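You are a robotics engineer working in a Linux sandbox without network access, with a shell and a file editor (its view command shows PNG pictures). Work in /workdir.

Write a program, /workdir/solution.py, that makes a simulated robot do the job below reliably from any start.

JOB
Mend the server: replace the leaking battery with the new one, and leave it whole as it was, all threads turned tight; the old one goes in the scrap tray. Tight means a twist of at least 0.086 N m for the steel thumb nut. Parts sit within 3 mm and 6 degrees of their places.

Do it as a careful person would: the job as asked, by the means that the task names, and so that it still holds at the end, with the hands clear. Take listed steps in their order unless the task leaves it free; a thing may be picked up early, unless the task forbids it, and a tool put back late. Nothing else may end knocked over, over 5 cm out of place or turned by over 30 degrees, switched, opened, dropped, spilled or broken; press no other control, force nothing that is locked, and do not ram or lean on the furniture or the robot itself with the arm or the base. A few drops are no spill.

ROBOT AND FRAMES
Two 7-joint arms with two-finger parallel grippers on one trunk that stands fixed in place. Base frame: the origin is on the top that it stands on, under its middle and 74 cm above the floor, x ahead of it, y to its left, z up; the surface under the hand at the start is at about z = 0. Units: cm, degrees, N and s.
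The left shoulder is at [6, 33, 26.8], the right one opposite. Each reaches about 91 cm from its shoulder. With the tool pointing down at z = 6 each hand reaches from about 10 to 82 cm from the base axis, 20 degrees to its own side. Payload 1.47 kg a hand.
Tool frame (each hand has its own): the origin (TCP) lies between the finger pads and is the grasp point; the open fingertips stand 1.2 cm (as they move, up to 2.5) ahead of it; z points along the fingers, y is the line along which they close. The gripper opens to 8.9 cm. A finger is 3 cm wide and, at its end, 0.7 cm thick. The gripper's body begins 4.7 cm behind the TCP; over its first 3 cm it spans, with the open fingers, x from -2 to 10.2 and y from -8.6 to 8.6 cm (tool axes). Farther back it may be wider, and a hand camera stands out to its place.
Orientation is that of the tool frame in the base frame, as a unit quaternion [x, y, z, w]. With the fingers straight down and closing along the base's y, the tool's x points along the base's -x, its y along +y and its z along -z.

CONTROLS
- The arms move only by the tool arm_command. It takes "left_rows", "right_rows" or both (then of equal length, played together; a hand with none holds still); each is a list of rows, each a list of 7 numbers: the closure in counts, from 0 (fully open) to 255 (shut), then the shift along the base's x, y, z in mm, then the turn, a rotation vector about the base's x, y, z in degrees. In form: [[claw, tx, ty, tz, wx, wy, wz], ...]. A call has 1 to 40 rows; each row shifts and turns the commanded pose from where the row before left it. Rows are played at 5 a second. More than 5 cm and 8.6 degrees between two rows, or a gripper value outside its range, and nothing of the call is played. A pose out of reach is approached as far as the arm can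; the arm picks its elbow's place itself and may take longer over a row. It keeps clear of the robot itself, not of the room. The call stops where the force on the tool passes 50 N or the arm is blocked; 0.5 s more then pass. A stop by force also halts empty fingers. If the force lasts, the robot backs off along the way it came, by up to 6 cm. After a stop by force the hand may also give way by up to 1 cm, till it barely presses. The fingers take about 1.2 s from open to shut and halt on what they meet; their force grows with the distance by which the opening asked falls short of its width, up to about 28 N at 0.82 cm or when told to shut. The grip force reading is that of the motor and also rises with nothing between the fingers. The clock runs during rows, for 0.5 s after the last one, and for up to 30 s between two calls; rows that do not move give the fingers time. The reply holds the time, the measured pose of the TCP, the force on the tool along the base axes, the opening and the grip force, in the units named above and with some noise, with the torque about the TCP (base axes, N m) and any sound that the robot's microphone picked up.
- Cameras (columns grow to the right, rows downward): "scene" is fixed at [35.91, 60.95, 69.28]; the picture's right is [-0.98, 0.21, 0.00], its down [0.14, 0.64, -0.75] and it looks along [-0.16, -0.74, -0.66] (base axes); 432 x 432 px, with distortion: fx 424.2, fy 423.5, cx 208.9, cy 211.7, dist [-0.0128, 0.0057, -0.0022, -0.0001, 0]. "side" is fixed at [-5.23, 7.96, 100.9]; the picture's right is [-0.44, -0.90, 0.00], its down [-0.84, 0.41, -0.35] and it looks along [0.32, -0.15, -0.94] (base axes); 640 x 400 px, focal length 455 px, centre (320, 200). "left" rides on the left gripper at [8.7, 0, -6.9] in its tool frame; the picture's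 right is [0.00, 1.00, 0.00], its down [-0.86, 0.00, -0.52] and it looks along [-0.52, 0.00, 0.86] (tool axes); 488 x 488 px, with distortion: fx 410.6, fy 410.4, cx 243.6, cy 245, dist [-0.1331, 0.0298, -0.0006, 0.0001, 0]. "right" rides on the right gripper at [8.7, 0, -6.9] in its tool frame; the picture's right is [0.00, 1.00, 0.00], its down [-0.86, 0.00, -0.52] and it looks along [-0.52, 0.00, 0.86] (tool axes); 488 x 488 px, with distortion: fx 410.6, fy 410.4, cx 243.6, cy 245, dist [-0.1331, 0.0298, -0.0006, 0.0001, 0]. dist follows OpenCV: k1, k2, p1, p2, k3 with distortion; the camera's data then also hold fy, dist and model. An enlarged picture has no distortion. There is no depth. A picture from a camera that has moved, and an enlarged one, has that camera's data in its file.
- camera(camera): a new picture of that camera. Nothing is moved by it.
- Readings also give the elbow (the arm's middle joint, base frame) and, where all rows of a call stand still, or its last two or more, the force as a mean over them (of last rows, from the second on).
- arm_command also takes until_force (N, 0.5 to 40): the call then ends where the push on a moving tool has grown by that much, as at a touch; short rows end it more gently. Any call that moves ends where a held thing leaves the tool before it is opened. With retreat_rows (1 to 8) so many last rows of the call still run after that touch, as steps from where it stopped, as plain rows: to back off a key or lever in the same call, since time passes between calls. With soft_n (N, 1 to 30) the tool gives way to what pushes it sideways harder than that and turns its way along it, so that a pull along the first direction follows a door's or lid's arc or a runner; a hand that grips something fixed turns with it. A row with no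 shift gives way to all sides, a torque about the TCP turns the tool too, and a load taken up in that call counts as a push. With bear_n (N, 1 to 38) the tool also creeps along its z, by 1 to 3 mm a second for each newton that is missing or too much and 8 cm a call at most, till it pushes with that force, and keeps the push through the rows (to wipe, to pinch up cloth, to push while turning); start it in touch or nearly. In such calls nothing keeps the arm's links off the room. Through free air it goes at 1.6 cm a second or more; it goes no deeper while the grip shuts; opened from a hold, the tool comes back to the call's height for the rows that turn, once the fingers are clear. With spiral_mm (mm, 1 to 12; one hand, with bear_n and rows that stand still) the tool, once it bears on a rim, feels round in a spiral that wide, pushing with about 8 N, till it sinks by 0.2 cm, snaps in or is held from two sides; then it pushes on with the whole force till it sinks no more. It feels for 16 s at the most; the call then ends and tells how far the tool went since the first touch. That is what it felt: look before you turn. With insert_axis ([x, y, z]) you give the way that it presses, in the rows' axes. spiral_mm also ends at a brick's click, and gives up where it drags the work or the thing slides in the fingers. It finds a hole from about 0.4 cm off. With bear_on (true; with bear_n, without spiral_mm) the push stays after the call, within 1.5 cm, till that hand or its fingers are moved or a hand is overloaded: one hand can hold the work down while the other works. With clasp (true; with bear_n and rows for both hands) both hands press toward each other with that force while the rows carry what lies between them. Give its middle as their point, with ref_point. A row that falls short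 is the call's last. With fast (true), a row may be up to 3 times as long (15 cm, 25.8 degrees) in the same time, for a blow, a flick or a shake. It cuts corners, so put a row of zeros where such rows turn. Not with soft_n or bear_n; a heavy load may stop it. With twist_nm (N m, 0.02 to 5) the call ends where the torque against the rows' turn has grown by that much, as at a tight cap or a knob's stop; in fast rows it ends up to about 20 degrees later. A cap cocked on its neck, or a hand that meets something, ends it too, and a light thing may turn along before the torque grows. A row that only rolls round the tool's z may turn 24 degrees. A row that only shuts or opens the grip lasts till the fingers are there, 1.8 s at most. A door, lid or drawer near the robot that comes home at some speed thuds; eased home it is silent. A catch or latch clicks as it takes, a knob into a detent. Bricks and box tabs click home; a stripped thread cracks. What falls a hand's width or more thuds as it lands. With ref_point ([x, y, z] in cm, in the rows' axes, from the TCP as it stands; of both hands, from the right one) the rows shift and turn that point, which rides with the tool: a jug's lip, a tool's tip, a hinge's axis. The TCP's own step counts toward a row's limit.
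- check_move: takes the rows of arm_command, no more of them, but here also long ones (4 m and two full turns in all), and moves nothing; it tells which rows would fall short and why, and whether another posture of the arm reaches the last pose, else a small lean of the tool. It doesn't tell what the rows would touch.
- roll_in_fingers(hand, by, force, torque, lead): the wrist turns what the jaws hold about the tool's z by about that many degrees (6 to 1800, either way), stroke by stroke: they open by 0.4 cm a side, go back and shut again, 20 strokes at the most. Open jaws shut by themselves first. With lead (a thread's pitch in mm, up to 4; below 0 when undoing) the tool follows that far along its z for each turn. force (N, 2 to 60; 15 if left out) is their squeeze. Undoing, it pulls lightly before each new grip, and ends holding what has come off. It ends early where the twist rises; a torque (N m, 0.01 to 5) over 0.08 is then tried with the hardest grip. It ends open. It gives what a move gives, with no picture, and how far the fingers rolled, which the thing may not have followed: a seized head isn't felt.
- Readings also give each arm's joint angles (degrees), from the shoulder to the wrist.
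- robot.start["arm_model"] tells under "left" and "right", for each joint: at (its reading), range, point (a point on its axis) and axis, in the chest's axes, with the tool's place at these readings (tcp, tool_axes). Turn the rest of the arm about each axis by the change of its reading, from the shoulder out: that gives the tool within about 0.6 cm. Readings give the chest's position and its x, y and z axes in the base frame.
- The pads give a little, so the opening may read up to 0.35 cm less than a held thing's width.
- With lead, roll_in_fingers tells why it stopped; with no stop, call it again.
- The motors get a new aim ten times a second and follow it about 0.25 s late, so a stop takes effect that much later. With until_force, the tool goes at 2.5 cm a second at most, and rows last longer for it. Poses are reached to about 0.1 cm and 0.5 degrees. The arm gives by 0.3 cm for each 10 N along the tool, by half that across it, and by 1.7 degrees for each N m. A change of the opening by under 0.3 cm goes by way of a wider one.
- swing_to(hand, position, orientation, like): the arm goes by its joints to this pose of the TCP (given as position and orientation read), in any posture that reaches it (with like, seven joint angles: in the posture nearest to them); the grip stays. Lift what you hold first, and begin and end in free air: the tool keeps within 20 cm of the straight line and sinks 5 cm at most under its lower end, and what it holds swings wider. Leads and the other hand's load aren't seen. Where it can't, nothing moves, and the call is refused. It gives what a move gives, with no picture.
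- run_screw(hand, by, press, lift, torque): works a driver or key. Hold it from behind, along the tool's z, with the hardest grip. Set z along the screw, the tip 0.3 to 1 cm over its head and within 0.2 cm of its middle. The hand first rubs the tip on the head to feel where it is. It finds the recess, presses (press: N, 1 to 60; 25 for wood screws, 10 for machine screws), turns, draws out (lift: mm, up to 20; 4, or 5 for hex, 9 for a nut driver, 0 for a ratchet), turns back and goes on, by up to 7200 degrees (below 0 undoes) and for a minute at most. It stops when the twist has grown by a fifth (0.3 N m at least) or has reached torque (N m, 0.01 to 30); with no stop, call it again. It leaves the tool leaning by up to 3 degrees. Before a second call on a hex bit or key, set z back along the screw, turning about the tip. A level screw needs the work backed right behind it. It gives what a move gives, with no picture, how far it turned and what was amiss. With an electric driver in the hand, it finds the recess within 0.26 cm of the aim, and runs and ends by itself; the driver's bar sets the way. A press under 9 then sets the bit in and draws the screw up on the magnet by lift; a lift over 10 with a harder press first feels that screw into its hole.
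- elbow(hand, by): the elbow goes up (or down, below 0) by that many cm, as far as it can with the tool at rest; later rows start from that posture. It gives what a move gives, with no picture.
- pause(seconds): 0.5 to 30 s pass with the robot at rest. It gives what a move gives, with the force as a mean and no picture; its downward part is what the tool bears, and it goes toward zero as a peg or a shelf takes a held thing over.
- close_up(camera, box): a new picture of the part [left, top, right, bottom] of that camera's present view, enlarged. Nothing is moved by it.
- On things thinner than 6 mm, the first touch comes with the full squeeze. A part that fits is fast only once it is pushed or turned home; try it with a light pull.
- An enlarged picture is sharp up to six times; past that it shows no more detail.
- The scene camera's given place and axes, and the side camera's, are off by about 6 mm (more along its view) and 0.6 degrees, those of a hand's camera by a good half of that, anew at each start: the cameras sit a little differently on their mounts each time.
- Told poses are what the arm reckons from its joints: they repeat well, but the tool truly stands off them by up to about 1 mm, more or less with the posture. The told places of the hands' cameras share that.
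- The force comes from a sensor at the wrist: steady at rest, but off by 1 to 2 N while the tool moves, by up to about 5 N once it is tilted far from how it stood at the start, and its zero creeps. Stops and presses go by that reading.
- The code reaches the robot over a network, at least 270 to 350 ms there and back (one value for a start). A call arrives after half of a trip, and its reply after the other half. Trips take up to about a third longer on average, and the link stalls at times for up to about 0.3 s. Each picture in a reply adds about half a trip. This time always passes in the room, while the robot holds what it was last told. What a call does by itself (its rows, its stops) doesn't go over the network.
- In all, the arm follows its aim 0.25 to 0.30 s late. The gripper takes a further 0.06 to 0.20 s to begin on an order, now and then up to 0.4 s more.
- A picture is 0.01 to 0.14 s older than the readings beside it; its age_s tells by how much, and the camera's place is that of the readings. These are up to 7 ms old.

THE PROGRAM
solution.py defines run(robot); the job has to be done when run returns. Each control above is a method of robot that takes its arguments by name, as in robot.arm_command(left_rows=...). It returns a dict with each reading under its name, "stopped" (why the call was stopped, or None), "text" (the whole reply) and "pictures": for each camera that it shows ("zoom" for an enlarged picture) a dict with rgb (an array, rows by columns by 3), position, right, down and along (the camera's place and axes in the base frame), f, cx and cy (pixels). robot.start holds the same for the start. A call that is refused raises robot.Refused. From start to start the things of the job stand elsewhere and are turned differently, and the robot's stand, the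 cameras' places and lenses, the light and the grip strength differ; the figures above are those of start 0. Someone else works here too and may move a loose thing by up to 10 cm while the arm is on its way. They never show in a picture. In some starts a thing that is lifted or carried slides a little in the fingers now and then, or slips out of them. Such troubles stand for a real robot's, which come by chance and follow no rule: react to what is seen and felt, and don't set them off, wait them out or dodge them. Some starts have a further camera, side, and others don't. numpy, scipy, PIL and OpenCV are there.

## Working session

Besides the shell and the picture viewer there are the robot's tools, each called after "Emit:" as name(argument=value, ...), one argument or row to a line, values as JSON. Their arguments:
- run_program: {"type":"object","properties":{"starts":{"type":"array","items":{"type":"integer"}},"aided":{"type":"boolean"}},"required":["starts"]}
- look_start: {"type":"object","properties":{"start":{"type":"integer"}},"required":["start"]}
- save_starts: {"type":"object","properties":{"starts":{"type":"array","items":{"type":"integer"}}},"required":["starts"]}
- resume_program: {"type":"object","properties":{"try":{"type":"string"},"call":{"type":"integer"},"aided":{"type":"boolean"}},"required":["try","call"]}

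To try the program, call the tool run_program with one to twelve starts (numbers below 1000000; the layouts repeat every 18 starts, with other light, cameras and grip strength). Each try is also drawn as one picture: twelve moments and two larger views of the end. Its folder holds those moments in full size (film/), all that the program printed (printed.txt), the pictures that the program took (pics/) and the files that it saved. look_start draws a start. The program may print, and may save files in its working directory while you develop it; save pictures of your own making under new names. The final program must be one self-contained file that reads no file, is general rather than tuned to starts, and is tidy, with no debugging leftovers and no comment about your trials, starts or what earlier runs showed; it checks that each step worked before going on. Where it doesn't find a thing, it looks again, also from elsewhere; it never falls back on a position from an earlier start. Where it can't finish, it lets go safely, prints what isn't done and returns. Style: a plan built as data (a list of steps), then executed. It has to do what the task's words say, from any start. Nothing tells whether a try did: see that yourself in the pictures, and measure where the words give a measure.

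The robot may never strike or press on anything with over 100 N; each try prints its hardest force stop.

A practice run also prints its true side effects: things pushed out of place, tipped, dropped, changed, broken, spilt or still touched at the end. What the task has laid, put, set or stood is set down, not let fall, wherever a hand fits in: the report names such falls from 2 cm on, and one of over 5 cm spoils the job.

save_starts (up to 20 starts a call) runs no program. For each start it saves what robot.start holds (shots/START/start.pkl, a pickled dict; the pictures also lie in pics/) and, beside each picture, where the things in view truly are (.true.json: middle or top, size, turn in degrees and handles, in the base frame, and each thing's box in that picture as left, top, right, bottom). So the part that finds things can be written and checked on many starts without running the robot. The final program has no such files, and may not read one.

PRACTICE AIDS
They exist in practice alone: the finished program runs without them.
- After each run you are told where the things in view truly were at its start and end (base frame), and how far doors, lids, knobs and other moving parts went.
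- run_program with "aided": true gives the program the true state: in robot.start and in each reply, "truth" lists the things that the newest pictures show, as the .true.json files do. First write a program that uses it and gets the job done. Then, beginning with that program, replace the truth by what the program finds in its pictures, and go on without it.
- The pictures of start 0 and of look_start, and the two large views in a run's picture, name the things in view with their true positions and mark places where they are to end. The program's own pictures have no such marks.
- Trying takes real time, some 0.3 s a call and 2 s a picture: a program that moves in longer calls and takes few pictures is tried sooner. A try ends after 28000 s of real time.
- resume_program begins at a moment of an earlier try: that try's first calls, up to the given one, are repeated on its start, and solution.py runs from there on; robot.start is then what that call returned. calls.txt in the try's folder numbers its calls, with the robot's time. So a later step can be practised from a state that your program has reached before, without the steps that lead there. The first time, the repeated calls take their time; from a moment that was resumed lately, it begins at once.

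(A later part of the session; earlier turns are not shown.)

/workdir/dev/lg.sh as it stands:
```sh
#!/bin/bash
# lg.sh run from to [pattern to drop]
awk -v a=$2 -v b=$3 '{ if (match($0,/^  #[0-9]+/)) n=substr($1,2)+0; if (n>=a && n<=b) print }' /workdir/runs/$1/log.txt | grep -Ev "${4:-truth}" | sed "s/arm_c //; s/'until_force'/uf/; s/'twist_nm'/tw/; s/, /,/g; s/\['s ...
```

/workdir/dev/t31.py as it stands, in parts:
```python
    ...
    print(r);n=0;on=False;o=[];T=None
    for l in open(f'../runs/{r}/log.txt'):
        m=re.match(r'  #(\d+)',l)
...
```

Emit:
run_program(
  starts=[19,22,24,25,27,29,14,15],
  aided=true,
)

```text
start 19: the program ran to its end; ended at 2483 s after 1169 calls; force stops 1, the hardest at 50 N; side effects: none; picture: runs/039_start19/film.png
truly, at the start (base frame, cm): server base middle [30.1, 20.5, 4.4], turned -127.0 degrees; new battery middle [18.3, 11.0, 1.0], turned -60.0 degrees; server cover middle [30.1, 20.5, 5.7], turned -127.0 degrees; steel thumb nut middle [33.4, 24.9, 8.5], turned -127.0 degrees; steel thumb nut middle [26.8, 16.1, 8.5], turned -127.0 degrees; scrap tray top [16.5, -12.4, 0.3], turned 36.0 degrees; coffee mug middle [47.1, 57.0, 4.8], turned 168.0 degrees; server leaflet middle [54.8, 25.2, 13.3], turned -89.0 degrees; scrap tray middle [16.5, -12.4, 1.5], turned 36.0 degrees; pen pot middle [71.5, 58.0, 4.9], turned -90.0 degrees
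truly, at the end (base frame, cm): server base middle [29.7, 21.0, 4.4], turned -122.0 degrees; new battery middle [29.7, 21.0, 2.0], turned -122.0 degrees; server cover middle [29.8, 21.0, 5.7], turned -122.0 degrees; steel thumb nut middle [32.6, 25.6, 8.5], turned 16.0 degrees; steel thumb nut middle [36.0, 34.6, 0.7], turned 55.0 degrees; leaking battery middle [16.6, -12.4, 1.4], turned 36.0 degrees; scrap tray top [16.5, -12.4, 0.3], turned 36.0 degrees; server leaflet middle [54.8, 25.2, 13.3], turned -89.0 degrees; coffee mug middle [47.1, 57.0, 4.8], turned 168.0 degrees; scrap tray middle [16.5, -12.4, 1.5], turned 36.0 degrees
setbacks: ['#313 the left arm did not get there', '#320 the new battery is not where it was', '#656 the new battery is not where it was'] cpu 347 wall 2838

start 22: the program ran to its end; ended at 2517 s after 1166 calls; force stops 0; side effects: none; picture: runs/039_start22/film.png
truly, at the start (base frame, cm): server base middle [26.2, -25.9, 4.4], turned -73.0 degrees; new battery middle [9.4, -18.7, 1.0], turned 9.0 degrees; server cover middle [26.2, -25.9, 5.7], turned -73.0 degrees; steel thumb nut middle [24.6, -20.6, 8.5], turned -73.0 degrees; steel thumb nut middle [27.8, -31.2, 8.5], turned -73.0 degrees; scrap tray top [16.5, -48.8, 0.3], turned -6.0 degrees; server leaflet middle [52.1, -25.7, 13.3], turned -106.0 degrees; scrap tray middle [16.5, -48.8, 1.5], turned -6.0 degrees; box file middle [59.5, -75.0, 18.0], turned -90.0 degrees; coffee mug middle [42.1, 22.0, 4.8], turned 168.0 degrees
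truly, at the end (base frame, cm): server base middle [26.4, -26.1, 4.4], turned -76.0 degrees; new battery middle [26.4, -26.2, 2.0], turned -76.0 degrees; server cover middle [26.4, -26.2, 5.7], turned -76.0 degrees; steel thumb nut middle [25.1, -20.8, 8.5], turned 28.0 degrees; steel thumb nut middle [22.0, -10.0, 0.7], turned 149.0 degrees; leaking battery middle [16.5, -48.8, 1.4], turned 173.0 degrees; scrap tray top [16.5, -48.8, 0.3], turned -6.0 degrees; server leaflet middle [52.2, -25.6, 13.3], turned -105.0 degrees; scrap tray middle [16.5, -48.8, 1.5], turned -6.0 degrees
setbacks: ['#963 the hand met something on its way to the left nut'] cpu 370 wall 2936

start 24: the program ran to its end; ended at 4054 s after 1934 calls; force stops 0; side effects: none; picture: runs/039_start24/film.png
truly, at the start (base frame, cm): server base middle [31.3, 13.9, 4.4], turned -50.0 degrees; new battery middle [12.0, 6.1, 1.0], turned -144.0 degrees; main board middle [31.3, 13.9, 4.9], turned -50.0 degrees; server cover middle [31.3, 13.9, 5.7], turned -50.0 degrees; steel thumb nut middle [27.8, 18.1, 8.5], turned -50.0 degrees; steel thumb nut middle [34.9, 9.7, 8.5], turned -50.0 degrees; scrap tray top [22.0, -24.1, 0.3], turned -26.0 degrees; server leaflet middle [52.6, 3.2, 13.3], turned -84.0 degrees; scrap tray middle [22.0, -24.1, 1.5], turned -26.0 degrees
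truly, at the end (base frame, cm): server base middle [31.9, 14.0, 4.4], turned -47.0 degrees; new battery middle [32.0, 14.0, 2.0], turned -46.0 degrees; battery clamp middle [32.0, 13.9, 2.4], turned -47.0 degrees; main board middle [32.0, 14.0, 4.9], turned -47.0 degrees; server cover middle [31.9, 13.9, 5.7], turned -46.0 degrees; steel thumb nut middle [28.2, 18.0, 8.5], turned 141.0 degrees; steel thumb nut middle [20.0, -0.2, 0.7], turned -101.0 degrees; leaking battery middle [22.2, -24.2, 1.4], turned -27.0 degrees; scrap tray top [22.0, -24.1, 0.3], turned -26.0 degrees; server leaflet middle [52.6, 3.2, 13.3], turned -84.0 degrees
setbacks: ['#334 the new battery is not where it was', '#416 the hand met something on its way to the new battery', '#920 the drive board slipped out of the fingers', '#1226 the drive board is nowhere to be seen', '#1786 the left arm cannot reach there'] cpu 656 wall 4619

start 25: the program ran to its end; ended at 2387 s after 1169 calls; force stops 0; side effects: none; picture: runs/039_start25/film.png
truly, at the start (base frame, cm): server base middle [27.2, 17.0, 4.4], turned -143.0 degrees; new battery middle [24.7, -2.7, 1.0], turned -42.0 degrees; main board middle [27.2, 17.0, 4.9], turned -143.0 degrees; server cover middle [27.2, 17.0, 5.7], turned -143.0 degrees; steel thumb nut middle [31.5, 20.4, 8.5], turned -143.0 degrees; steel thumb nut middle [22.8, 13.7, 8.5], turned -143.0 degrees; leaking battery middle [27.2, 17.0, 2.0], turned -143.0 degrees; scrap tray top [16.6, -15.8, 0.3], turned 10.0 degrees; coffee mug middle [47.1, 52.0, 4.8], turned 168.0 degrees; server leaflet middle [51.9, 13.0, 13.3], turned -76.0 degrees; pen pot middle [71.5, 53.0, 4.9], turned -90.0 degrees
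truly, at the end (base frame, cm): server base middle [27.1, 16.8, 4.4], turned -139.0 degrees; new battery middle [27.1, 16.7, 2.0], turned -139.0 degrees; main board middle [27.1, 16.7, 4.9], turned -139.0 degrees; server cover middle [27.1, 16.7, 5.7], turned -139.0 degrees; steel thumb nut middle [31.3, 20.3, 8.5], turned 12.0 degrees; steel thumb nut middle [16.0, 7.0, 0.7], turned -126.0 degrees; leaking battery middle [16.7, -16.0, 1.4], turned 10.0 degrees; scrap tray top [16.6, -15.8, 0.3], turned 10.0 degrees; server leaflet middle [51.9, 13.0, 13.3], turned -76.0 degrees; scrap tray middle [16.6, -15.8, 1.5], turned 10.0 degrees; coffee mug middle [47.1, 52.0, 4.8], turned 168.0 degrees
setbacks: [] cpu 338 wall 2752

start 27: the program ran to its end; ended at 2457 s after 1188 calls; force stops 0; side effects: none; picture: runs/039_start27/film.png
truly, at the start (base frame, cm): server base middle [31.7, 22.6, 4.4], turned -78.0 degrees; new battery middle [21.7, 9.7, 1.0], turned 83.0 degrees; main board middle [31.7, 22.6, 4.9], turned -78.0 degrees; server cover middle [31.7, 22.6, 5.7], turned -78.0 degrees; steel thumb nut middle [30.6, 28.0, 8.5], turned -78.0 degrees; steel thumb nut middle [32.8, 17.2, 8.5], turned -78.0 degrees; server leaflet middle [52.6, 15.7, 13.3], turned -96.0 degrees; coffee mug middle [47.1, 57.0, 4.8], turned 168.0 degrees
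truly, at the end (base frame, cm): server base middle [31.1, 22.4, 4.4], turned -81.0 degrees; new battery middle [31.1, 22.3, 2.0], turned -81.0 degrees; main board middle [31.1, 22.3, 4.9], turned -81.0 degrees; server cover middle [31.1, 22.4, 5.7], turned -81.0 degrees; steel thumb nut middle [30.3, 27.8, 8.5], turned -58.0 degrees; steel thumb nut middle [31.9, 4.7, 0.7], turned -81.0 degrees; leaking battery middle [16.0, -15.6, 1.4], turned -37.0 degrees; scrap tray top [16.0, -15.5, 0.3], turned -37.0 degrees; server leaflet middle [52.6, 15.7, 13.3], turned -96.0 degrees; coffee mug middle [47.1, 57.0, 4.8], turned 168.0 degrees
setbacks: ['#283 the leaking battery slipped out of the fingers', '#660 the new battery slipped out of the fingers', '#938 the left nut slipped out of the fingers', '#985 the hand met something on its way to the left nut'] cpu 343 wall 2851

start 29: the program ran to its end; ended at 2472 s after 1209 calls; force stops 0; side effects: none; picture: runs/039_start29/film.png
truly, at the start (base frame, cm): server base middle [21.6, -36.3, 4.4], turned -95.0 degrees; new battery middle [9.9, -50.8, 1.0], turned 177.0 degrees; main board middle [21.6, -36.3, 4.9], turned -95.0 degrees; server cover middle [21.6, -36.3, 5.7], turned -95.0 degrees; steel thumb nut middle [22.1, -30.8, 8.5], turned -95.0 degrees; steel thumb nut middle [21.0, -41.8, 8.5], turned -95.0 degrees; scrap tray top [28.7, -56.6, 0.3], turned 9.0 degrees; coffee mug middle [47.0, 7.0, 4.8], turned 168.0 degrees; scrap tray middle [28.7, -56.6, 1.5], turned 9.0 degrees
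truly, at the end (base frame, cm): server base middle [21.5, -36.1, 4.4], turned -98.0 degrees; new battery middle [21.6, -36.1, 2.0], turned -98.0 degrees; main board middle [21.6, -36.1, 4.9], turned -98.0 degrees; server cover middle [21.6, -36.1, 5.7], turned -98.0 degrees; steel thumb nut middle [22.3, -30.7, 8.5], turned 25.0 degrees; steel thumb nut middle [36.0, -22.2, 0.7], turned 116.0 degrees; leaking battery middle [28.6, -56.8, 1.4], turned -171.0 degrees; scrap tray top [28.7, -56.6, 0.3], turned 9.0 degrees; server leaflet middle [53.2, -44.9, 13.3], turned -107.0 degrees; scrap tray middle [28.7, -56.6, 1.5], turned 9.0 degrees
setbacks: ['#304 the right arm cannot reach there', '#335 the right arm did not get there', '#772 the right arm did not get there', '#810 the right arm did not get there', '#1116 the right hand has no room to turn the left nut'] cpu 342 wall 2928

start 14: the program ran to its end; ended at 2511 s after 1241 calls; force stops 0; side effects: none; picture: runs/039_start14/film.png
truly, at the start (base frame, cm): server base middle [24.8, 15.7, 4.4], turned -86.0 degrees; new battery middle [34.3, -1.2, 1.0], turned 92.0 degrees; main board middle [24.8, 15.7, 4.9], turned -86.0 degrees; server cover middle [24.8, 15.7, 5.7], turned -86.0 degrees; steel thumb nut middle [24.5, 21.2, 8.5], turned -86.0 degrees; steel thumb nut middle [25.2, 10.2, 8.5], turned -86.0 degrees; scrap tray top [24.1, -24.8, 0.3], turned -27.0 degrees; server leaflet middle [51.0, 1.6, 13.3], turned -92.0 degrees; coffee mug middle [47.1, 47.0, 4.8], turned 168.0 degrees
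truly, at the end (base frame, cm): server base middle [24.7, 15.4, 4.4], turned -88.0 degrees; new battery middle [24.7, 15.4, 2.0], turned -88.0 degrees; main board middle [24.7, 15.4, 4.9], turned -88.0 degrees; server cover middle [24.7, 15.4, 5.7], turned -89.0 degrees; steel thumb nut middle [24.5, 20.9, 8.5], turned 167.0 degrees; steel thumb nut middle [25.9, 29.7, 0.7], turned 24.0 degrees; leaking battery middle [23.9, -25.0, 1.4], turned -27.0 degrees; scrap tray top [24.1, -24.8, 0.3], turned -27.0 degrees; server leaflet middle [51.0, 1.6, 13.3], turned -92.0 degrees; coffee mug middle [47.1, 47.0, 4.8], turned 168.0 degrees
setbacks: ['#401 the left arm cannot reach there', '#407 the left arm cannot reach there'] cpu 346 wall 2877

start 15: the program ran to its end; ended at 1647 s after 795 calls; force stops 0; side effects: none; picture: runs/039_start15/film.png
truly, at the start (base frame, cm): server base middle [22.8, -21.6, 4.4], turned -78.0 degrees; new battery middle [21.1, -37.0, 1.0], turned -17.0 degrees; main board middle [22.8, -21.6, 4.9], turned -78.0 degrees; server cover middle [22.8, -21.6, 5.7], turned -78.0 degrees; steel thumb nut middle [21.6, -16.2, 8.5], turned -78.0 degrees; steel thumb nut middle [24.0, -26.9, 8.5], turned -78.0 degrees; scrap tray top [14.9, -51.8, 0.3], turned -28.0 degrees; server leaflet middle [48.4, -19.3, 13.3], turned -102.0 degrees; coffee mug middle [47.1, 17.0, 4.8], turned 168.0 degrees; scrap tray middle [14.9, -51.8, 1.5], turned -28.0 degrees; box file middle [64.5, -80.0, 18.0], turned -90.0 degrees; pen pot middle [71.5, 18.0, 4.9], turned -90.0 degrees
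truly, at the end (base frame, cm): server base middle [22.8, -21.4, 4.4], turned -78.0 degrees; new battery middle [22.8, -21.4, 2.0], turned -78.0 degrees; battery clamp middle [40.9, -52.9, 0.9], turned -61.0 degrees; main board middle [36.1, 4.6, 1.1], turned 60.0 degrees; drive board middle [14.0, -3.5, 0.8], turned -120.0 degrees; server cover middle [23.9, 10.5, 4.7], turned -180.0 degrees; steel thumb nut middle [32.0, -9.5, 0.7], turned 147.0 degrees; steel thumb nut middle [22.0, -5.5, 0.7], turned 139.0 degrees; scrap tray top [14.9, -51.8, 0.3], turned -28.0 degrees; server leaflet middle [54.0, -21.8, 13.3], turned -87.0 degrees; coffee mug middle [47.1, 17.0, 4.8], turned 168.0 degrees
Stopped: the hand met something on its way to the battery clamp. Not done: put back the battery clamp; put back the main board; put back the drive board; put back the cover; flip nut; screw the left nut on tight; screw the right nut on tight; take the hands clear.
setbacks: ['#374 the right hand met something', '#378 the right hand met something', '#382 the right hand met something', '#663 the battery clamp is not where it was', '#769 the hand met something on its way to the battery clamp', '#781 the hand met something on its way to the battery clamp', '#791 the hand met something on its way to the battery clamp'] cpu 212 wall 1809
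```

```bash
cd /workdir/dev; X='sightings|truth|camer|adopt|calibr|fit|colour_sh|inf True|HOLD'; W=260 ./lg.sh 039_start15 364 392 "$X" | cut -c1-190 | grep -v "lifts\|recover\|poise" | head -20; echo; W=260 ./lg.sh 039_start19 306 314 "$X" | cut -c1-220; grep -o "#[0-9]* t[0-9]*.*leant[^']*" ../runs/039_*/log.txt | sed 's/ t[0-9].*\[.the/ /; s/..\/runs\///' | head; grep -c elbow ../runs/039_*/log.txt | cut -d: -f2 | tr '\n' ' '
```

```text
  #364 t746 r 5 {uf: 9.0} <21.10 -36.84 5.64 y-16.6 T179.7> w 5.12 F [0.2,0.6,0.8] Tz 0.01 q [68,68,-108,173,-110,-70,92] el [20,-10,39]  
  #366 t748 r 3 {uf: 9.0} <21.08 -36.85 4.90 y-16.6 T179.7> w 5.12 F [0.3,0.4,0.6] Tz 0.01 q [68,67,-106,174,-108,-69,91] el [21,-10,40]  
  #367 t749 r 1  <21.09 -36.85 4.91 y-16.6 T179.7> w 5.12 F [0.3,0.5,0.7] Tz 0.01 q [68,67,-106,174,-108,-69,91] el [21,-10,40]  
  #368 t751 r 5 {uf: 6.0} <21.10 -36.84 3.32 y-16.6 T179.8> w 5.12 F [0.1,0.5,0.5] Tz 0.01 q [66,65,-101,174,-104,-66,89] el [21,-11,40]  
  #369 t753 r 1  <21.09 -36.84 3.31 y-16.7 T179.8> w 3.67 F [0.3,0.7,1.0] Tz 0.01 q [66,65,-101,174,-104,-66,89] el [21,-11,40]  
  #371 t756 r 6 {uf: 5} <21.08 -36.90 5.67 y-16.7 T179.8> w 3.67 F [0.3,0.5,-0.4] Tz 0.0 q [68,68,-108,173,-111,-70,92] el [20,-10,39]  
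 > set_down new battery <24.00 -65.39 0.00 y90.0 t0.0,0.0>
  #373 t759 r 8  <27.88 -42.95 10.84 y6.2 T179.6> w 3.67 F [0.4,0.8,-0.5] Tz 0.01 q [55,57,-107,151,-121,-68,79] el [24,-16,44]  
  #374 t767 r 14 {uf: 9.0} <25.93 -56.85 5.99 y65.3 T179.6> w 3.67 F [0.3,0.5,-0.4] Tz 0.0 q [10,36,-78,136,-129,-48,11] el [25,-35,50] STOP in row 9 (right hand): the force on the tool chan
!! SETBACK the right hand met something
  #375 t768 r 2 {uf: 5} <25.89 -56.77 5.96 y65.3 T179.6> w 3.67 F [0.4,0.3,0.6] Tz 0.0 q [10,36,-78,136,-129,-48,11] el [25,-35,50]  
 = choose new battery -> 43.93 False rightF G3.7E <24.00 -65.39 0.00 y90.0 t0.0,0.0> False (5.5s)
 > set_down new battery <24.00 -65.39 0.00 y90.0 t0.0,0.0>
  #377 t776 r 1  <25.89 -56.77 5.96 y65.3 T179.6> w 3.67 F [0.4,0.4,0.7] Tz 0.01 q [10,36,-78,136,-129,-48,11] el [25,-35,50]  
  #378 t777 r 7 {uf: 9.0} <25.84 -56.79 5.90 y65.3 T179.4> w 3.72 F [0.2,0.3,0.3] Tz 0.01 q [10,36,-78,136,-129,-48,10] el [25,-35,50] STOP in row 1 (right hand): the force on the tool chang
!! SETBACK the right hand met something
  #379 t778 r 2 {uf: 5} <25.91 -56.76 5.94 y65.4 T179.7> w 3.72 F [0.4,0.3,-0.4] Tz 0.01 q [11,36,-78,136,-129,-48,11] el [25,-35,50]  
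 = choose new battery -> 43.93 False rightF G3.7E <24.00 -65.39 0.00 y90.0 t0.0,0.0> False (7.3s)
 > set_down new battery <24.00 -65.39 0.00 y90.0 t0.0,0.0>
  #381 t787 r 1  <25.90 -56.76 5.94 y65.4 T179.7> w 3.67 F [0.2,0.2,-0.3] Tz 0.01 q [11,36,-78,136,-129,-48,11] el [25,-35,50]  

  #306 t657 l 1  <20.28 7.56 7.47 y-149.1 T179.6> w 8.32 F [0.3,0.5,0.8] Tz -0.02 q [-78,24,134,163,-29,37,-68] el [12,41,55]  
  #308 t661 l 11  <16.81 10.13 16.55 y-149.0 T150.1> w 8.32 F [0.2,0.3,0.6] Tz -0.04 q [-69,32,158,156,-37,77,-39] el [12,43,54]  
  #310 t667 l 24 {uf: 9.0} <16.79 10.17 5.28 y-149.0 T150.1> w 8.32 F [0.2,0.3,0.8] Tz -0.03 q [-58,13,140,162,-46,52,-28] el [10,33,56]  
  #311 t668 l 1  <16.79 10.16 5.29 y-149.0 T150.1> w 8.32 F [0.2,0.2,0.8] Tz -0.03 q [-58,13,140,162,-46,53,-28] el [10,33,56]  
  #312 t671 l 10 {uf: 6.0} <18.28 10.98 2.45 y-149.4 T150.0> w 8.32 F [0.4,0.4,0.3] Tz -0.03 q [-59,5,137,163,-50,44,-27] el [9,30,56]  
  #313 t674 l 1  <18.08 10.93 2.92 y-149.6 T150.3> w 0.0 F [0.3,0.0,0.4] Tz -0.01 q [-59,7,137,163,-49,45,-28] el [9,31,56] STOP in row 1 (left hand): the force on the tool passed its limit at 50 N (the readings are from
!! SETBACK the left arm did not get there
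 > recover
  #314 t675 l 1  <18.08 10.85 2.93 y-149.6 T150.2> w 1.01 F [0.2,0.3,0.6] Tz -0.03 q [-59,7,137,163,-49,45,-28] el [9,31,56]  ['stops so far: 1,the hardest at 50 N']
039_start19/log.txt:#455  right upper arm leant on something, up to 22 N
039_start19/log.txt:#456 t971 elbow r 0  <36.21 -2.30 26.94 y-164.9 T179.8> w 8.86 F [0.7, -0.6, 0.9] Tz 0.01 q [84, -11, -36, 120, -7, 70, -144] el [9, -35, 56]  ['right hand out of reach, approached as far as the arm can: row 1', 'the right upper arm leant on something, up to 15 N
11 4 8 8 29 14 11 9 
```

```bash
cd /workdir/dev; wc -l src/*.py; cat src/4_arm.py
```

```text
    24 src/0_head.py
   108 src/1_geom.py
   349 src/2_shapes.py
   269 src/3_see.py
   124 src/3b_locate.py
   349 src/4_arm.py
   833 src/5_job.py
  2056 total
# ---------------------------------------------------------------------------- moving

WIDE_OPEN = 8.9
HIGH = 33.0
EASY_REACH = 42.0
MAX_ROWS = 40
TOUCH = 3.0
UPPER_ARM, FOREARM = 29.8, 35.1
WRIST_BACK, WRIST_OUT, WRIST_UP = 24.7, 7.6, -2.1
HEEL_POINTS = grid([-4], (-3, 0, 3), span(-26, -8, 3))
WRIST_POINTS = np.r_[grid([-12.5], span(-5, 5, 3), span(-29, -20, 3)),
                     grid([-11], (-9, 9), span(-29, -20, 3))]
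PARKED = np.array([60, -8, 0, 22, 0, 30, 0])


def finger_corners(opening):
    """Corners of convex pieces that enclose the fingers, in the tool's frame."""
    tip, inner = fingertip(opening), opening / 2
    levels = [grid((-half, half), (inner, inner + thickness), [tip - back])
              for half, thickness, back in ((1.3, 0.8, 0), (1.6, 1.6, 3.5), (1.8, 3.2, 6))]
    return [np.r_[lower, upper] * (1, side, 1)
            for side in (-1, 1) for lower, upper in zip(levels, levels[1:])]


def hand_points(opening):
    """Points on the underside of the fingers, the gripper's body and the camera."""
    body = grid(span(-3, 3, 3), span(-opening / 2 - 4.2, opening / 2 + 4.2, 3), [-4.5])
    return np.concatenate([*finger_corners(opening), body, grid((5.5, 8, 10.5), (-2, 0, 2), [-4.7])])


def shortfall(poses, opening):
    """How far the tool must stay over these poses for its fingers to be off the bench."""
    return (0.06 - apply(poses, np.concatenate(finger_corners(opening)[::2]))[..., 2].min(-1)).clip(0)


class Arm:
    """One arm: its readings, the pose it was last sent to (aim), and what its fingers hold."""

    def __init__(self, robot, side):
        self.robot, self.side = robot, side
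        self.model = {key: np.array(value) for key, value in robot.start["arm_model"][side].items()}
        self.chest = shift(*robot.start["chest position"])
        self.base = apply(self.chest, self.model["point"])[0, :2]
        self.inward = -np.sign(self.base[1])
        self.read(robot.start)
        self.aim, self.sightings = self.tool, 1
        self.camera = inv(self.tool) @ View(robot.start["pictures"][side]).told
        self.mount, self.cast, self.calibrated = np.eye(4), None, False
        self.closure, self.parked = 0, False
        self.load, self.grip, self.held, self.imprint = None, None, None, None

    def read(self, reply):
        def reading(name):
            return np.array(reply[f"{self.side}_{name}"], float)

        self.tool = frame(Rotation.from_quat(reading("orientation")).as_matrix(), reading("position"))
        self.joints, self.opening = reading("joint angles"), float(reading("gripper_width"))
        self.elbow, self.torque = reading("elbow"), reading("torque")
        return reply

    def forward(self, joints):
        """The tool's pose at these joint angles, and the joints' places and axes."""
        pose, places, axes = self.chest, [], []
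        for point, axis, angle in zip(self.model["point"], self.model["axis"],
                                      joints - self.model["at"]):
            places.append(apply(pose, [point])[0])
            axes.append(pose[:3, :3] @ axis)
            pose = pose @ twist([*point, *axis / norm(axis) * angle]) @ shift(*-point)
        tool = pose @ frame(self.model["tool_axes"].T, self.model["tcp"])
        return tool, np.array(places), np.array(axes)

    def posture(self, pose, joints):
        """Joint angles near the given ones that reach the pose, with the forearm's roll kept."""
        joints = np.array(joints, float)
        for _ in range(60):
            tool, places, axes = self.forward(joints)
            miss = gap(tool, pose) * np.repeat([1, np.radians(20)], 3)
            rates = np.r_[np.cross(axes, tool[:3, 3] - places).T, 20 * axes.T]
            rates[:, 4] = 0
            change = np.degrees(rates.T @ np.linalg.solve(rates @ rates.T + 0.5 * np.eye(6), miss))
            joints += change / max(1, np.abs(change).max() / 10)
        return joints

    def swing(self, joints, halvings=2):
        """Go by the joints to that posture; in halves, where the robot finds no way there at once."""
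        pose = self.forward(joints)[0]
        try:
            reply = self.read(self.robot.swing_to(
                hand=self.side, position=pose[:3, 3].tolist(), like=[float(angle) for angle in joints],
                orientation=Rotation.from_matrix(pose[:3, :3]).as_quat().tolist()))
        except self.robot.Refused:
            if not halvings:
                raise
            for stage in (self.joints + joints) / 2, joints:
                self.swing(stage, halvings - 1)
            return
        self.aim, self.sightings, self.parked = self.tool, 1, False
        if reply["stopped"]:
            raise Setback(f"the {self.side} arm met something")

    def park(self):
        """Raise the arm out of the other one's way."""
        if not self.parked:
            self.swing(PARKED)
            self.parked = True

    def rows(self, poses):
        steps = map(gap, [self.aim, *poses], poses)
        return {f"{self.side}_rows": [[self.closure, *np.r_[10 * step[:3], step[3:]].round(4).tolist()]
                                      for step in steps]}

    def play(self, poses, **stops):
        """Pass through the poses, one to a row; True if one of the given stops ended it."""
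        for first in range(0, len(poses), MAX_ROWS):
            batch = poses[first:first + MAX_ROWS]
            reply = self.read(self.robot.arm_command(**self.rows(batch), **stops))
            short = not reply["stopped"] and not near(self.tool, batch[-1], 1.5, 8)
            if reply["stopped"] or short or "out of reach" in reply["text"]:
                self.aim, self.sightings = self.tool, 1
            else:
                self.aim = batch[-1]
            if self.load:
                self.load.place = self.tool @ self.held
                if self.opening < self.grip.width / 2:
                    part, self.load = self.load, None
                    part.lost, part.examined = True, False
                    raise Setback(f"the {part.name} slipped out of the fingers")
            if short or reply["stopped"] and not stops:
                raise Setback(f"the {self.side} arm did not get there")
            if reply["stopped"]:
                return True
        return False

    def go(self, *poses, pace=3.5, **stops):
        return self.play(line(self.aim, *poses, pace=pace), **stops)

    def feel_along(self, poses):
        """Pass slowly through poses at which nothing should be in the way."""
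        if self.play(poses, until_force=3 * TOUCH):
            raise Setback(f"the {self.side} hand met something")

    def settle(self, pose):
        """Come to rest at a pose in free air, learning where the arm is truly being sent."""
        for _ in range(3):
            self.feel_along(line(self.aim, pose, pose, pace=0.5))
            miss = gap(self.aim, self.tool)
            self.sightings += 1
            self.aim = stepped(self.aim, miss / min(self.sightings, 3))
            if norm(miss[:2]) < 0.06 and norm(miss[3:]) < 0.4:
                break
        self.go(pose)

    def roll(self, opening, angle, rise=0.0, **stops):
        """Set the fingers, then turn the tool about its own axis, anticlockwise from above."""
        self.set_fingers(opening)
        turns = shift(z=rise) @ self.aim @ spin(-span(0, angle, 23.9))
        return self.play([self.aim, *turns], **stops)

    def bear_along(self, poses):
        """Pass through the poses with a light push along the fingers, rising or sinking as need be."""
        self.read(self.robot.arm_command(**self.rows(list(poses)), bear_n=TOUCH + 1))
        self.aim, self.sightings = self.tool, 1
        self.play([self.aim])

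    def feel_round(self, radius):
        """Spiral out and in again, turning a little to and fro, so that the load slips into its guides."""
        angles = np.radians(span(0, 1440, 45))
        radii = np.interp(angles, angles[[0, -6, -1]], (0, radius, 0))
        self.bear_along(upright(radii * np.cos(angles), radii * np.sin(angles), 0, 0) @ self.aim
                        @ spin(7 * radius * np.sin(0.625 * angles)))

    def set_fingers(self, opening):
        """The opening for the rows to come."""
        self.closure = int(np.clip(round((8.98 - opening) / 0.0355), 0, 255)) if opening else 255

    def fingers(self, opening):
        self.set_fingers(opening)
        self.play([self.aim])

    def reaches(self, path):
        path = path[:-1][::len(path) // MAX_ROWS + 1] + path[-1:]
        return "fall short" not in self.robot.check_move(**self.rows(path[-MAX_ROWS:]))["text"]

    def picture(self):
        """A view from the hand's camera with the fingers ruled out."""
        view = View(self.robot.camera(camera=self.side)["pictures"][self.side], self.mount, self.cast)
        self.tool = view.told @ inv(self.camera)
        for corners in finger_corners(self.opening):
            view.mask(apply(self.tool, corners), 3 if self.calibrated else 20)
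        return view


class Stance:
    """An arm with its wrist one way round: plain reaches far, flipped reaches close to its base.

    flip is 0 for the plain wrist, and 1 or -1 for the way the forearm is rolled to flip it. A pose
    is given by its radius and bearing from the arm's base, its height, and the turn of the hand
    from the middle of the wrist's range.
    """

    def __init__(self, arm, flip):
        self.arm, self.flip, self.flipped = arm, flip, flip != 0
        self.nearest, self.turning_radius = (14.0, 24.0) if flip else (23.5, 30.5)
        self.mid_turn = 180 * self.flipped + 35 * flip * arm.inward
        self.balks, self.setbacks = [], 0

    def polar(self, poses):
        x, y = poses[..., 0, 3] - self.arm.base[0], poses[..., 1, 3] - self.arm.base[1]
        bearing = np.degrees(np.arctan2(y, x))
        turn = wrap(yaw_of(poses) - bearing - self.mid_turn)
        return np.hypot(x, y), bearing, poses[..., 2, 3], turn

    def pose(self, radius, bearing, height, turn):
        return upright(*self.arm.base, 0, bearing) @ hanging(radius, 0, height, turn + self.mid_turn)

    @property
    def gate(self):
        """A pose high over the middle of the bench, where the arm has room to change posture."""
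        return self.pose(37 if self.flipped else EASY_REACH, 45 * self.arm.inward, HIGH, 0)

    def enter(self):
        """Take up this stance at its gate, with the elbow up."""
        flip = self.flip
        guess = [45 - 15 * flip, 15, 25 * flip, 80, 165 * flip, -85, 0] if flip else [45, 0, 0, 100, 0, 80, 0]
        self.arm.swing(self.arm.posture(self.gate, guess))

    def straighten(self):
        """Bring the elbow back up, where it has strayed to the side of the plain wrist."""
        arm, bearing = self.arm, self.polar(erect(self.arm.tool, WRIST_BACK))[1]
        if not self.flipped and abs((arm.elbow[:2] - arm.base) @ spin(bearing)[:2, 1]) > 14:
            arm.read(arm.robot.elbow(hand=arm.side, by=30))

    def wrist(self, poses):
        """The poses with the hand's turn left out."""
        return poses @ spin(self.polar(erect(poses, WRIST_BACK))[3])

    def forearm(self, poses):
        """The lowest and outermost place of the forearm, where the wrist is flipped."""
        radius, bearing, height, turn = self.polar(erect(poses, WRIST_BACK))
        return self.pose(radius + 12, bearing, height + 17, turn)

    def leaning(self, poses):
        """The cost of the tool's lean. Only the plain wrist leans far: straight outward, or well aside."""
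        ahead, aside, down = np.moveaxis((spin(-self.polar(poses)[1]) @ poses)[..., :3, 2], -1, 0)
        free = (not self.flipped) & ((abs(ahead) < 0.45) | (ahead > 0) & (abs(aside) < 0.15))
        allowed = -down > np.where(free, 0.45, 0.78)
        return np.where(allowed, (12 if self.flipped else 3) * (1 + down) + 6 * aside ** 2, np.inf)

    def strain(self, poses, right_limit):
        """Zero for erect poses that the arm reaches with ease, infinite for those out of its reach."""
        radius, bearing, height, turn = self.polar(poses)
        out = radius + (WRIST_OUT if self.flipped else -WRIST_OUT)
        up = WRIST_UP + np.array([height, np.full_like(height, HIGH)])
        stretch, bearing = np.hypot(out, up), np.radians(bearing)
        bend = (UPPER_ARM ** 2 + stretch ** 2 - FOREARM ** 2) / (2 * UPPER_ARM * stretch)
        elbow = UPPER_ARM * np.cos(np.arctan2(up, out) + np.arccos(np.clip(bend, -1, 1)))
        sway = 28 if self.flipped else np.maximum(0.3 * elbow, -1.5 * elbow)
        elbow_y = self.arm.base[1] + np.maximum(elbow * np.sin(bearing) - sway, -28).min(0)
        heading = np.stack([np.cos(bearing), np.sin(bearing)], -1)
        past_trunk = self.arm.base + heading * np.clip(-heading @ self.arm.base, 0, out)[..., None]
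        hand = apply(poses, [(0, 0, 0), self.arm.camera[:3, 3]])[..., :2]
        from_own = norm(hand - self.arm.base, axis=-1).min(-1)
        hand = np.concatenate([hand, (self.arm.base + heading * out[..., None])[..., None, :]], -2)
        from_other = (norm(hand - self.arm.base * (1, -1), axis=-1) + (0, 4, 2.5)).min(-1)
        inward = self.arm.inward * np.degrees(bearing)
        shoulder_left = 3 * radius + (self.flip * inward - 15 if self.flipped else inward + 8)
        margins = np.array([(radius - self.nearest) / 5, (62.5 - stretch[0]) / 6, (156 - abs(turn)) / 25,
                            (elbow_y - right_limit) / 2, (norm(past_trunk, axis=-1) - 10) / 4,
                            (from_own - 12) / 3, (from_other - 16.5) / 6, shoulder_left / 25])
        strain = np.where(margins.min(0) < 0, np.inf, ((1 - margins).clip(0) ** 2).sum(0))
        for balk in self.balks:
            alike = ((norm(poses[..., :2, 3] - balk[:2, 3], axis=-1) < 4)
                     & (abs(wrap(yaw_of(poses) - yaw_of(balk))) < 30))
            strain = strain + 10 * alike
        return strain

    def route(self, start, end):
        """Poses at height zero that lead from one place to another, round the arm's own base."""
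        start, end = at_height(start, 0), at_height(end, 0)
        first, last = np.array(self.polar(erect(start))), np.array(self.polar(erect(end)))
        turning = abs(last[3] - first[3])
        least = max(min(first[0], last[0], EASY_REACH), self.turning_radius if turning > 25 else 0)
        length = norm(end[:2, 3] - start[:2, 3])
        count = int(max(length / 3, abs((last - first)[[1, 3]].sum()) / 8)) + 1
        _, bearings, _, turns = np.linspace(first, last, count + 1).T
        radii = norm(np.linspace(start[:2, 3], end[:2, 3], count + 1) - self.arm.base, axis=1)
        path = self.pose(np.maximum(radii, least), bearings, 0, turns)
        return np.array([*line(erect(start), start)[::-1], *path, *line(erect(end), end)])


class Bench:
    """How high the things that are no part of the job may stand over each square cm of the bench.

    A column is free from the lowest level up at which a camera has looked through it at bare bench.
    """

    CORNER, CELLS, LEVELS = np.array([-15, -100]), (96, 181), np.array([0, 2, 4, 7, 10, 14, 18, 23])
    UNSEEN = 36.0

    def __init__(self, arms):
        self.places = grid(*map(np.arange, self.CELLS)).reshape(*self.CELLS, 2) + self.CORNER
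        self.heights = np.full(self.CELLS, self.UNSEEN)
        self.mat = np.zeros(self.CELLS, bool)
        self.trunk = 14.0 * (norm(self.places / (7, 10), axis=2) < 1)
        self.columns = sum(norm(self.places - arm.base, axis=2) < 7.7 for arm in arms)

    def carve(self, view):
        mat = view.colour("mat")
        bare = cv2.blur(np.dstack([np.maximum(mat, view.colour("wood")), mat])
                        * view.clear[..., None], (9, 9))
        for level in self.LEVELS:
            pixels = view.project(np.dstack([self.places, np.full(self.CELLS, level)]))
            free = sample(bare, pixels) > 0.85
            self.heights[free[..., 0] & (self.heights > level)] = level
            if level == 0:
                self.mat |= free[..., 1]

    def under(self, thing, margin):
        centre, size, yaw = cv2.minAreaRect(thing.corners[:, :2].astype(np.float32))
        return (np.abs((self.places - centre) @ spin(yaw)[:2, :2]) < np.divide(size, 2) + margin).all(2)

    def is_open(self, pose):
        """Whether there is bare bench round a place."""
        return (self.heights[norm(self.places - pose[:2, 3], axis=2) < 12] == 0).sum() > 130

    def relief(self, things):
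        """The heights with the given things added."""
        return np.max([self.heights, self.trunk,
                       *(thing.corners[:, 2].max() * self.under(thing, 0.5) for thing in things)], axis=0)

    def lookup(self, chart, points):
        cells = np.round(points[..., :2] - self.CORNER).astype(int).clip(0, np.subtract(self.CELLS, 1))
        return chart[cells[..., 0], cells[..., 1]]

    def overlap(self, relief, poses, points, margin):
        """How deep the points dip into the relief, widened by the margin, at each pose."""
        points = apply(poses, points)
        widened = ndimage.maximum_filter(relief, 2 * margin + 1)
        return (self.lookup(widened, points) - points[..., 2]).max(-1)

    @property
    def right_limit(self):
        """The y up to which an elbow is surely clear of the wall at the bench's right end."""
        ahead, ys = abs(self.places[:, 0, 0] - 30) < 15, self.places[0, :, 1]
        bench_end = ys[(self.heights[ahead] == 0).mean(0) > 0.6].min(initial=0)
        mat_end = ys[self.mat[ahead].mean(0) > 0.3].min(initial=0)
        return min(max(bench_end + 12, mat_end - 12), -35.5)
```

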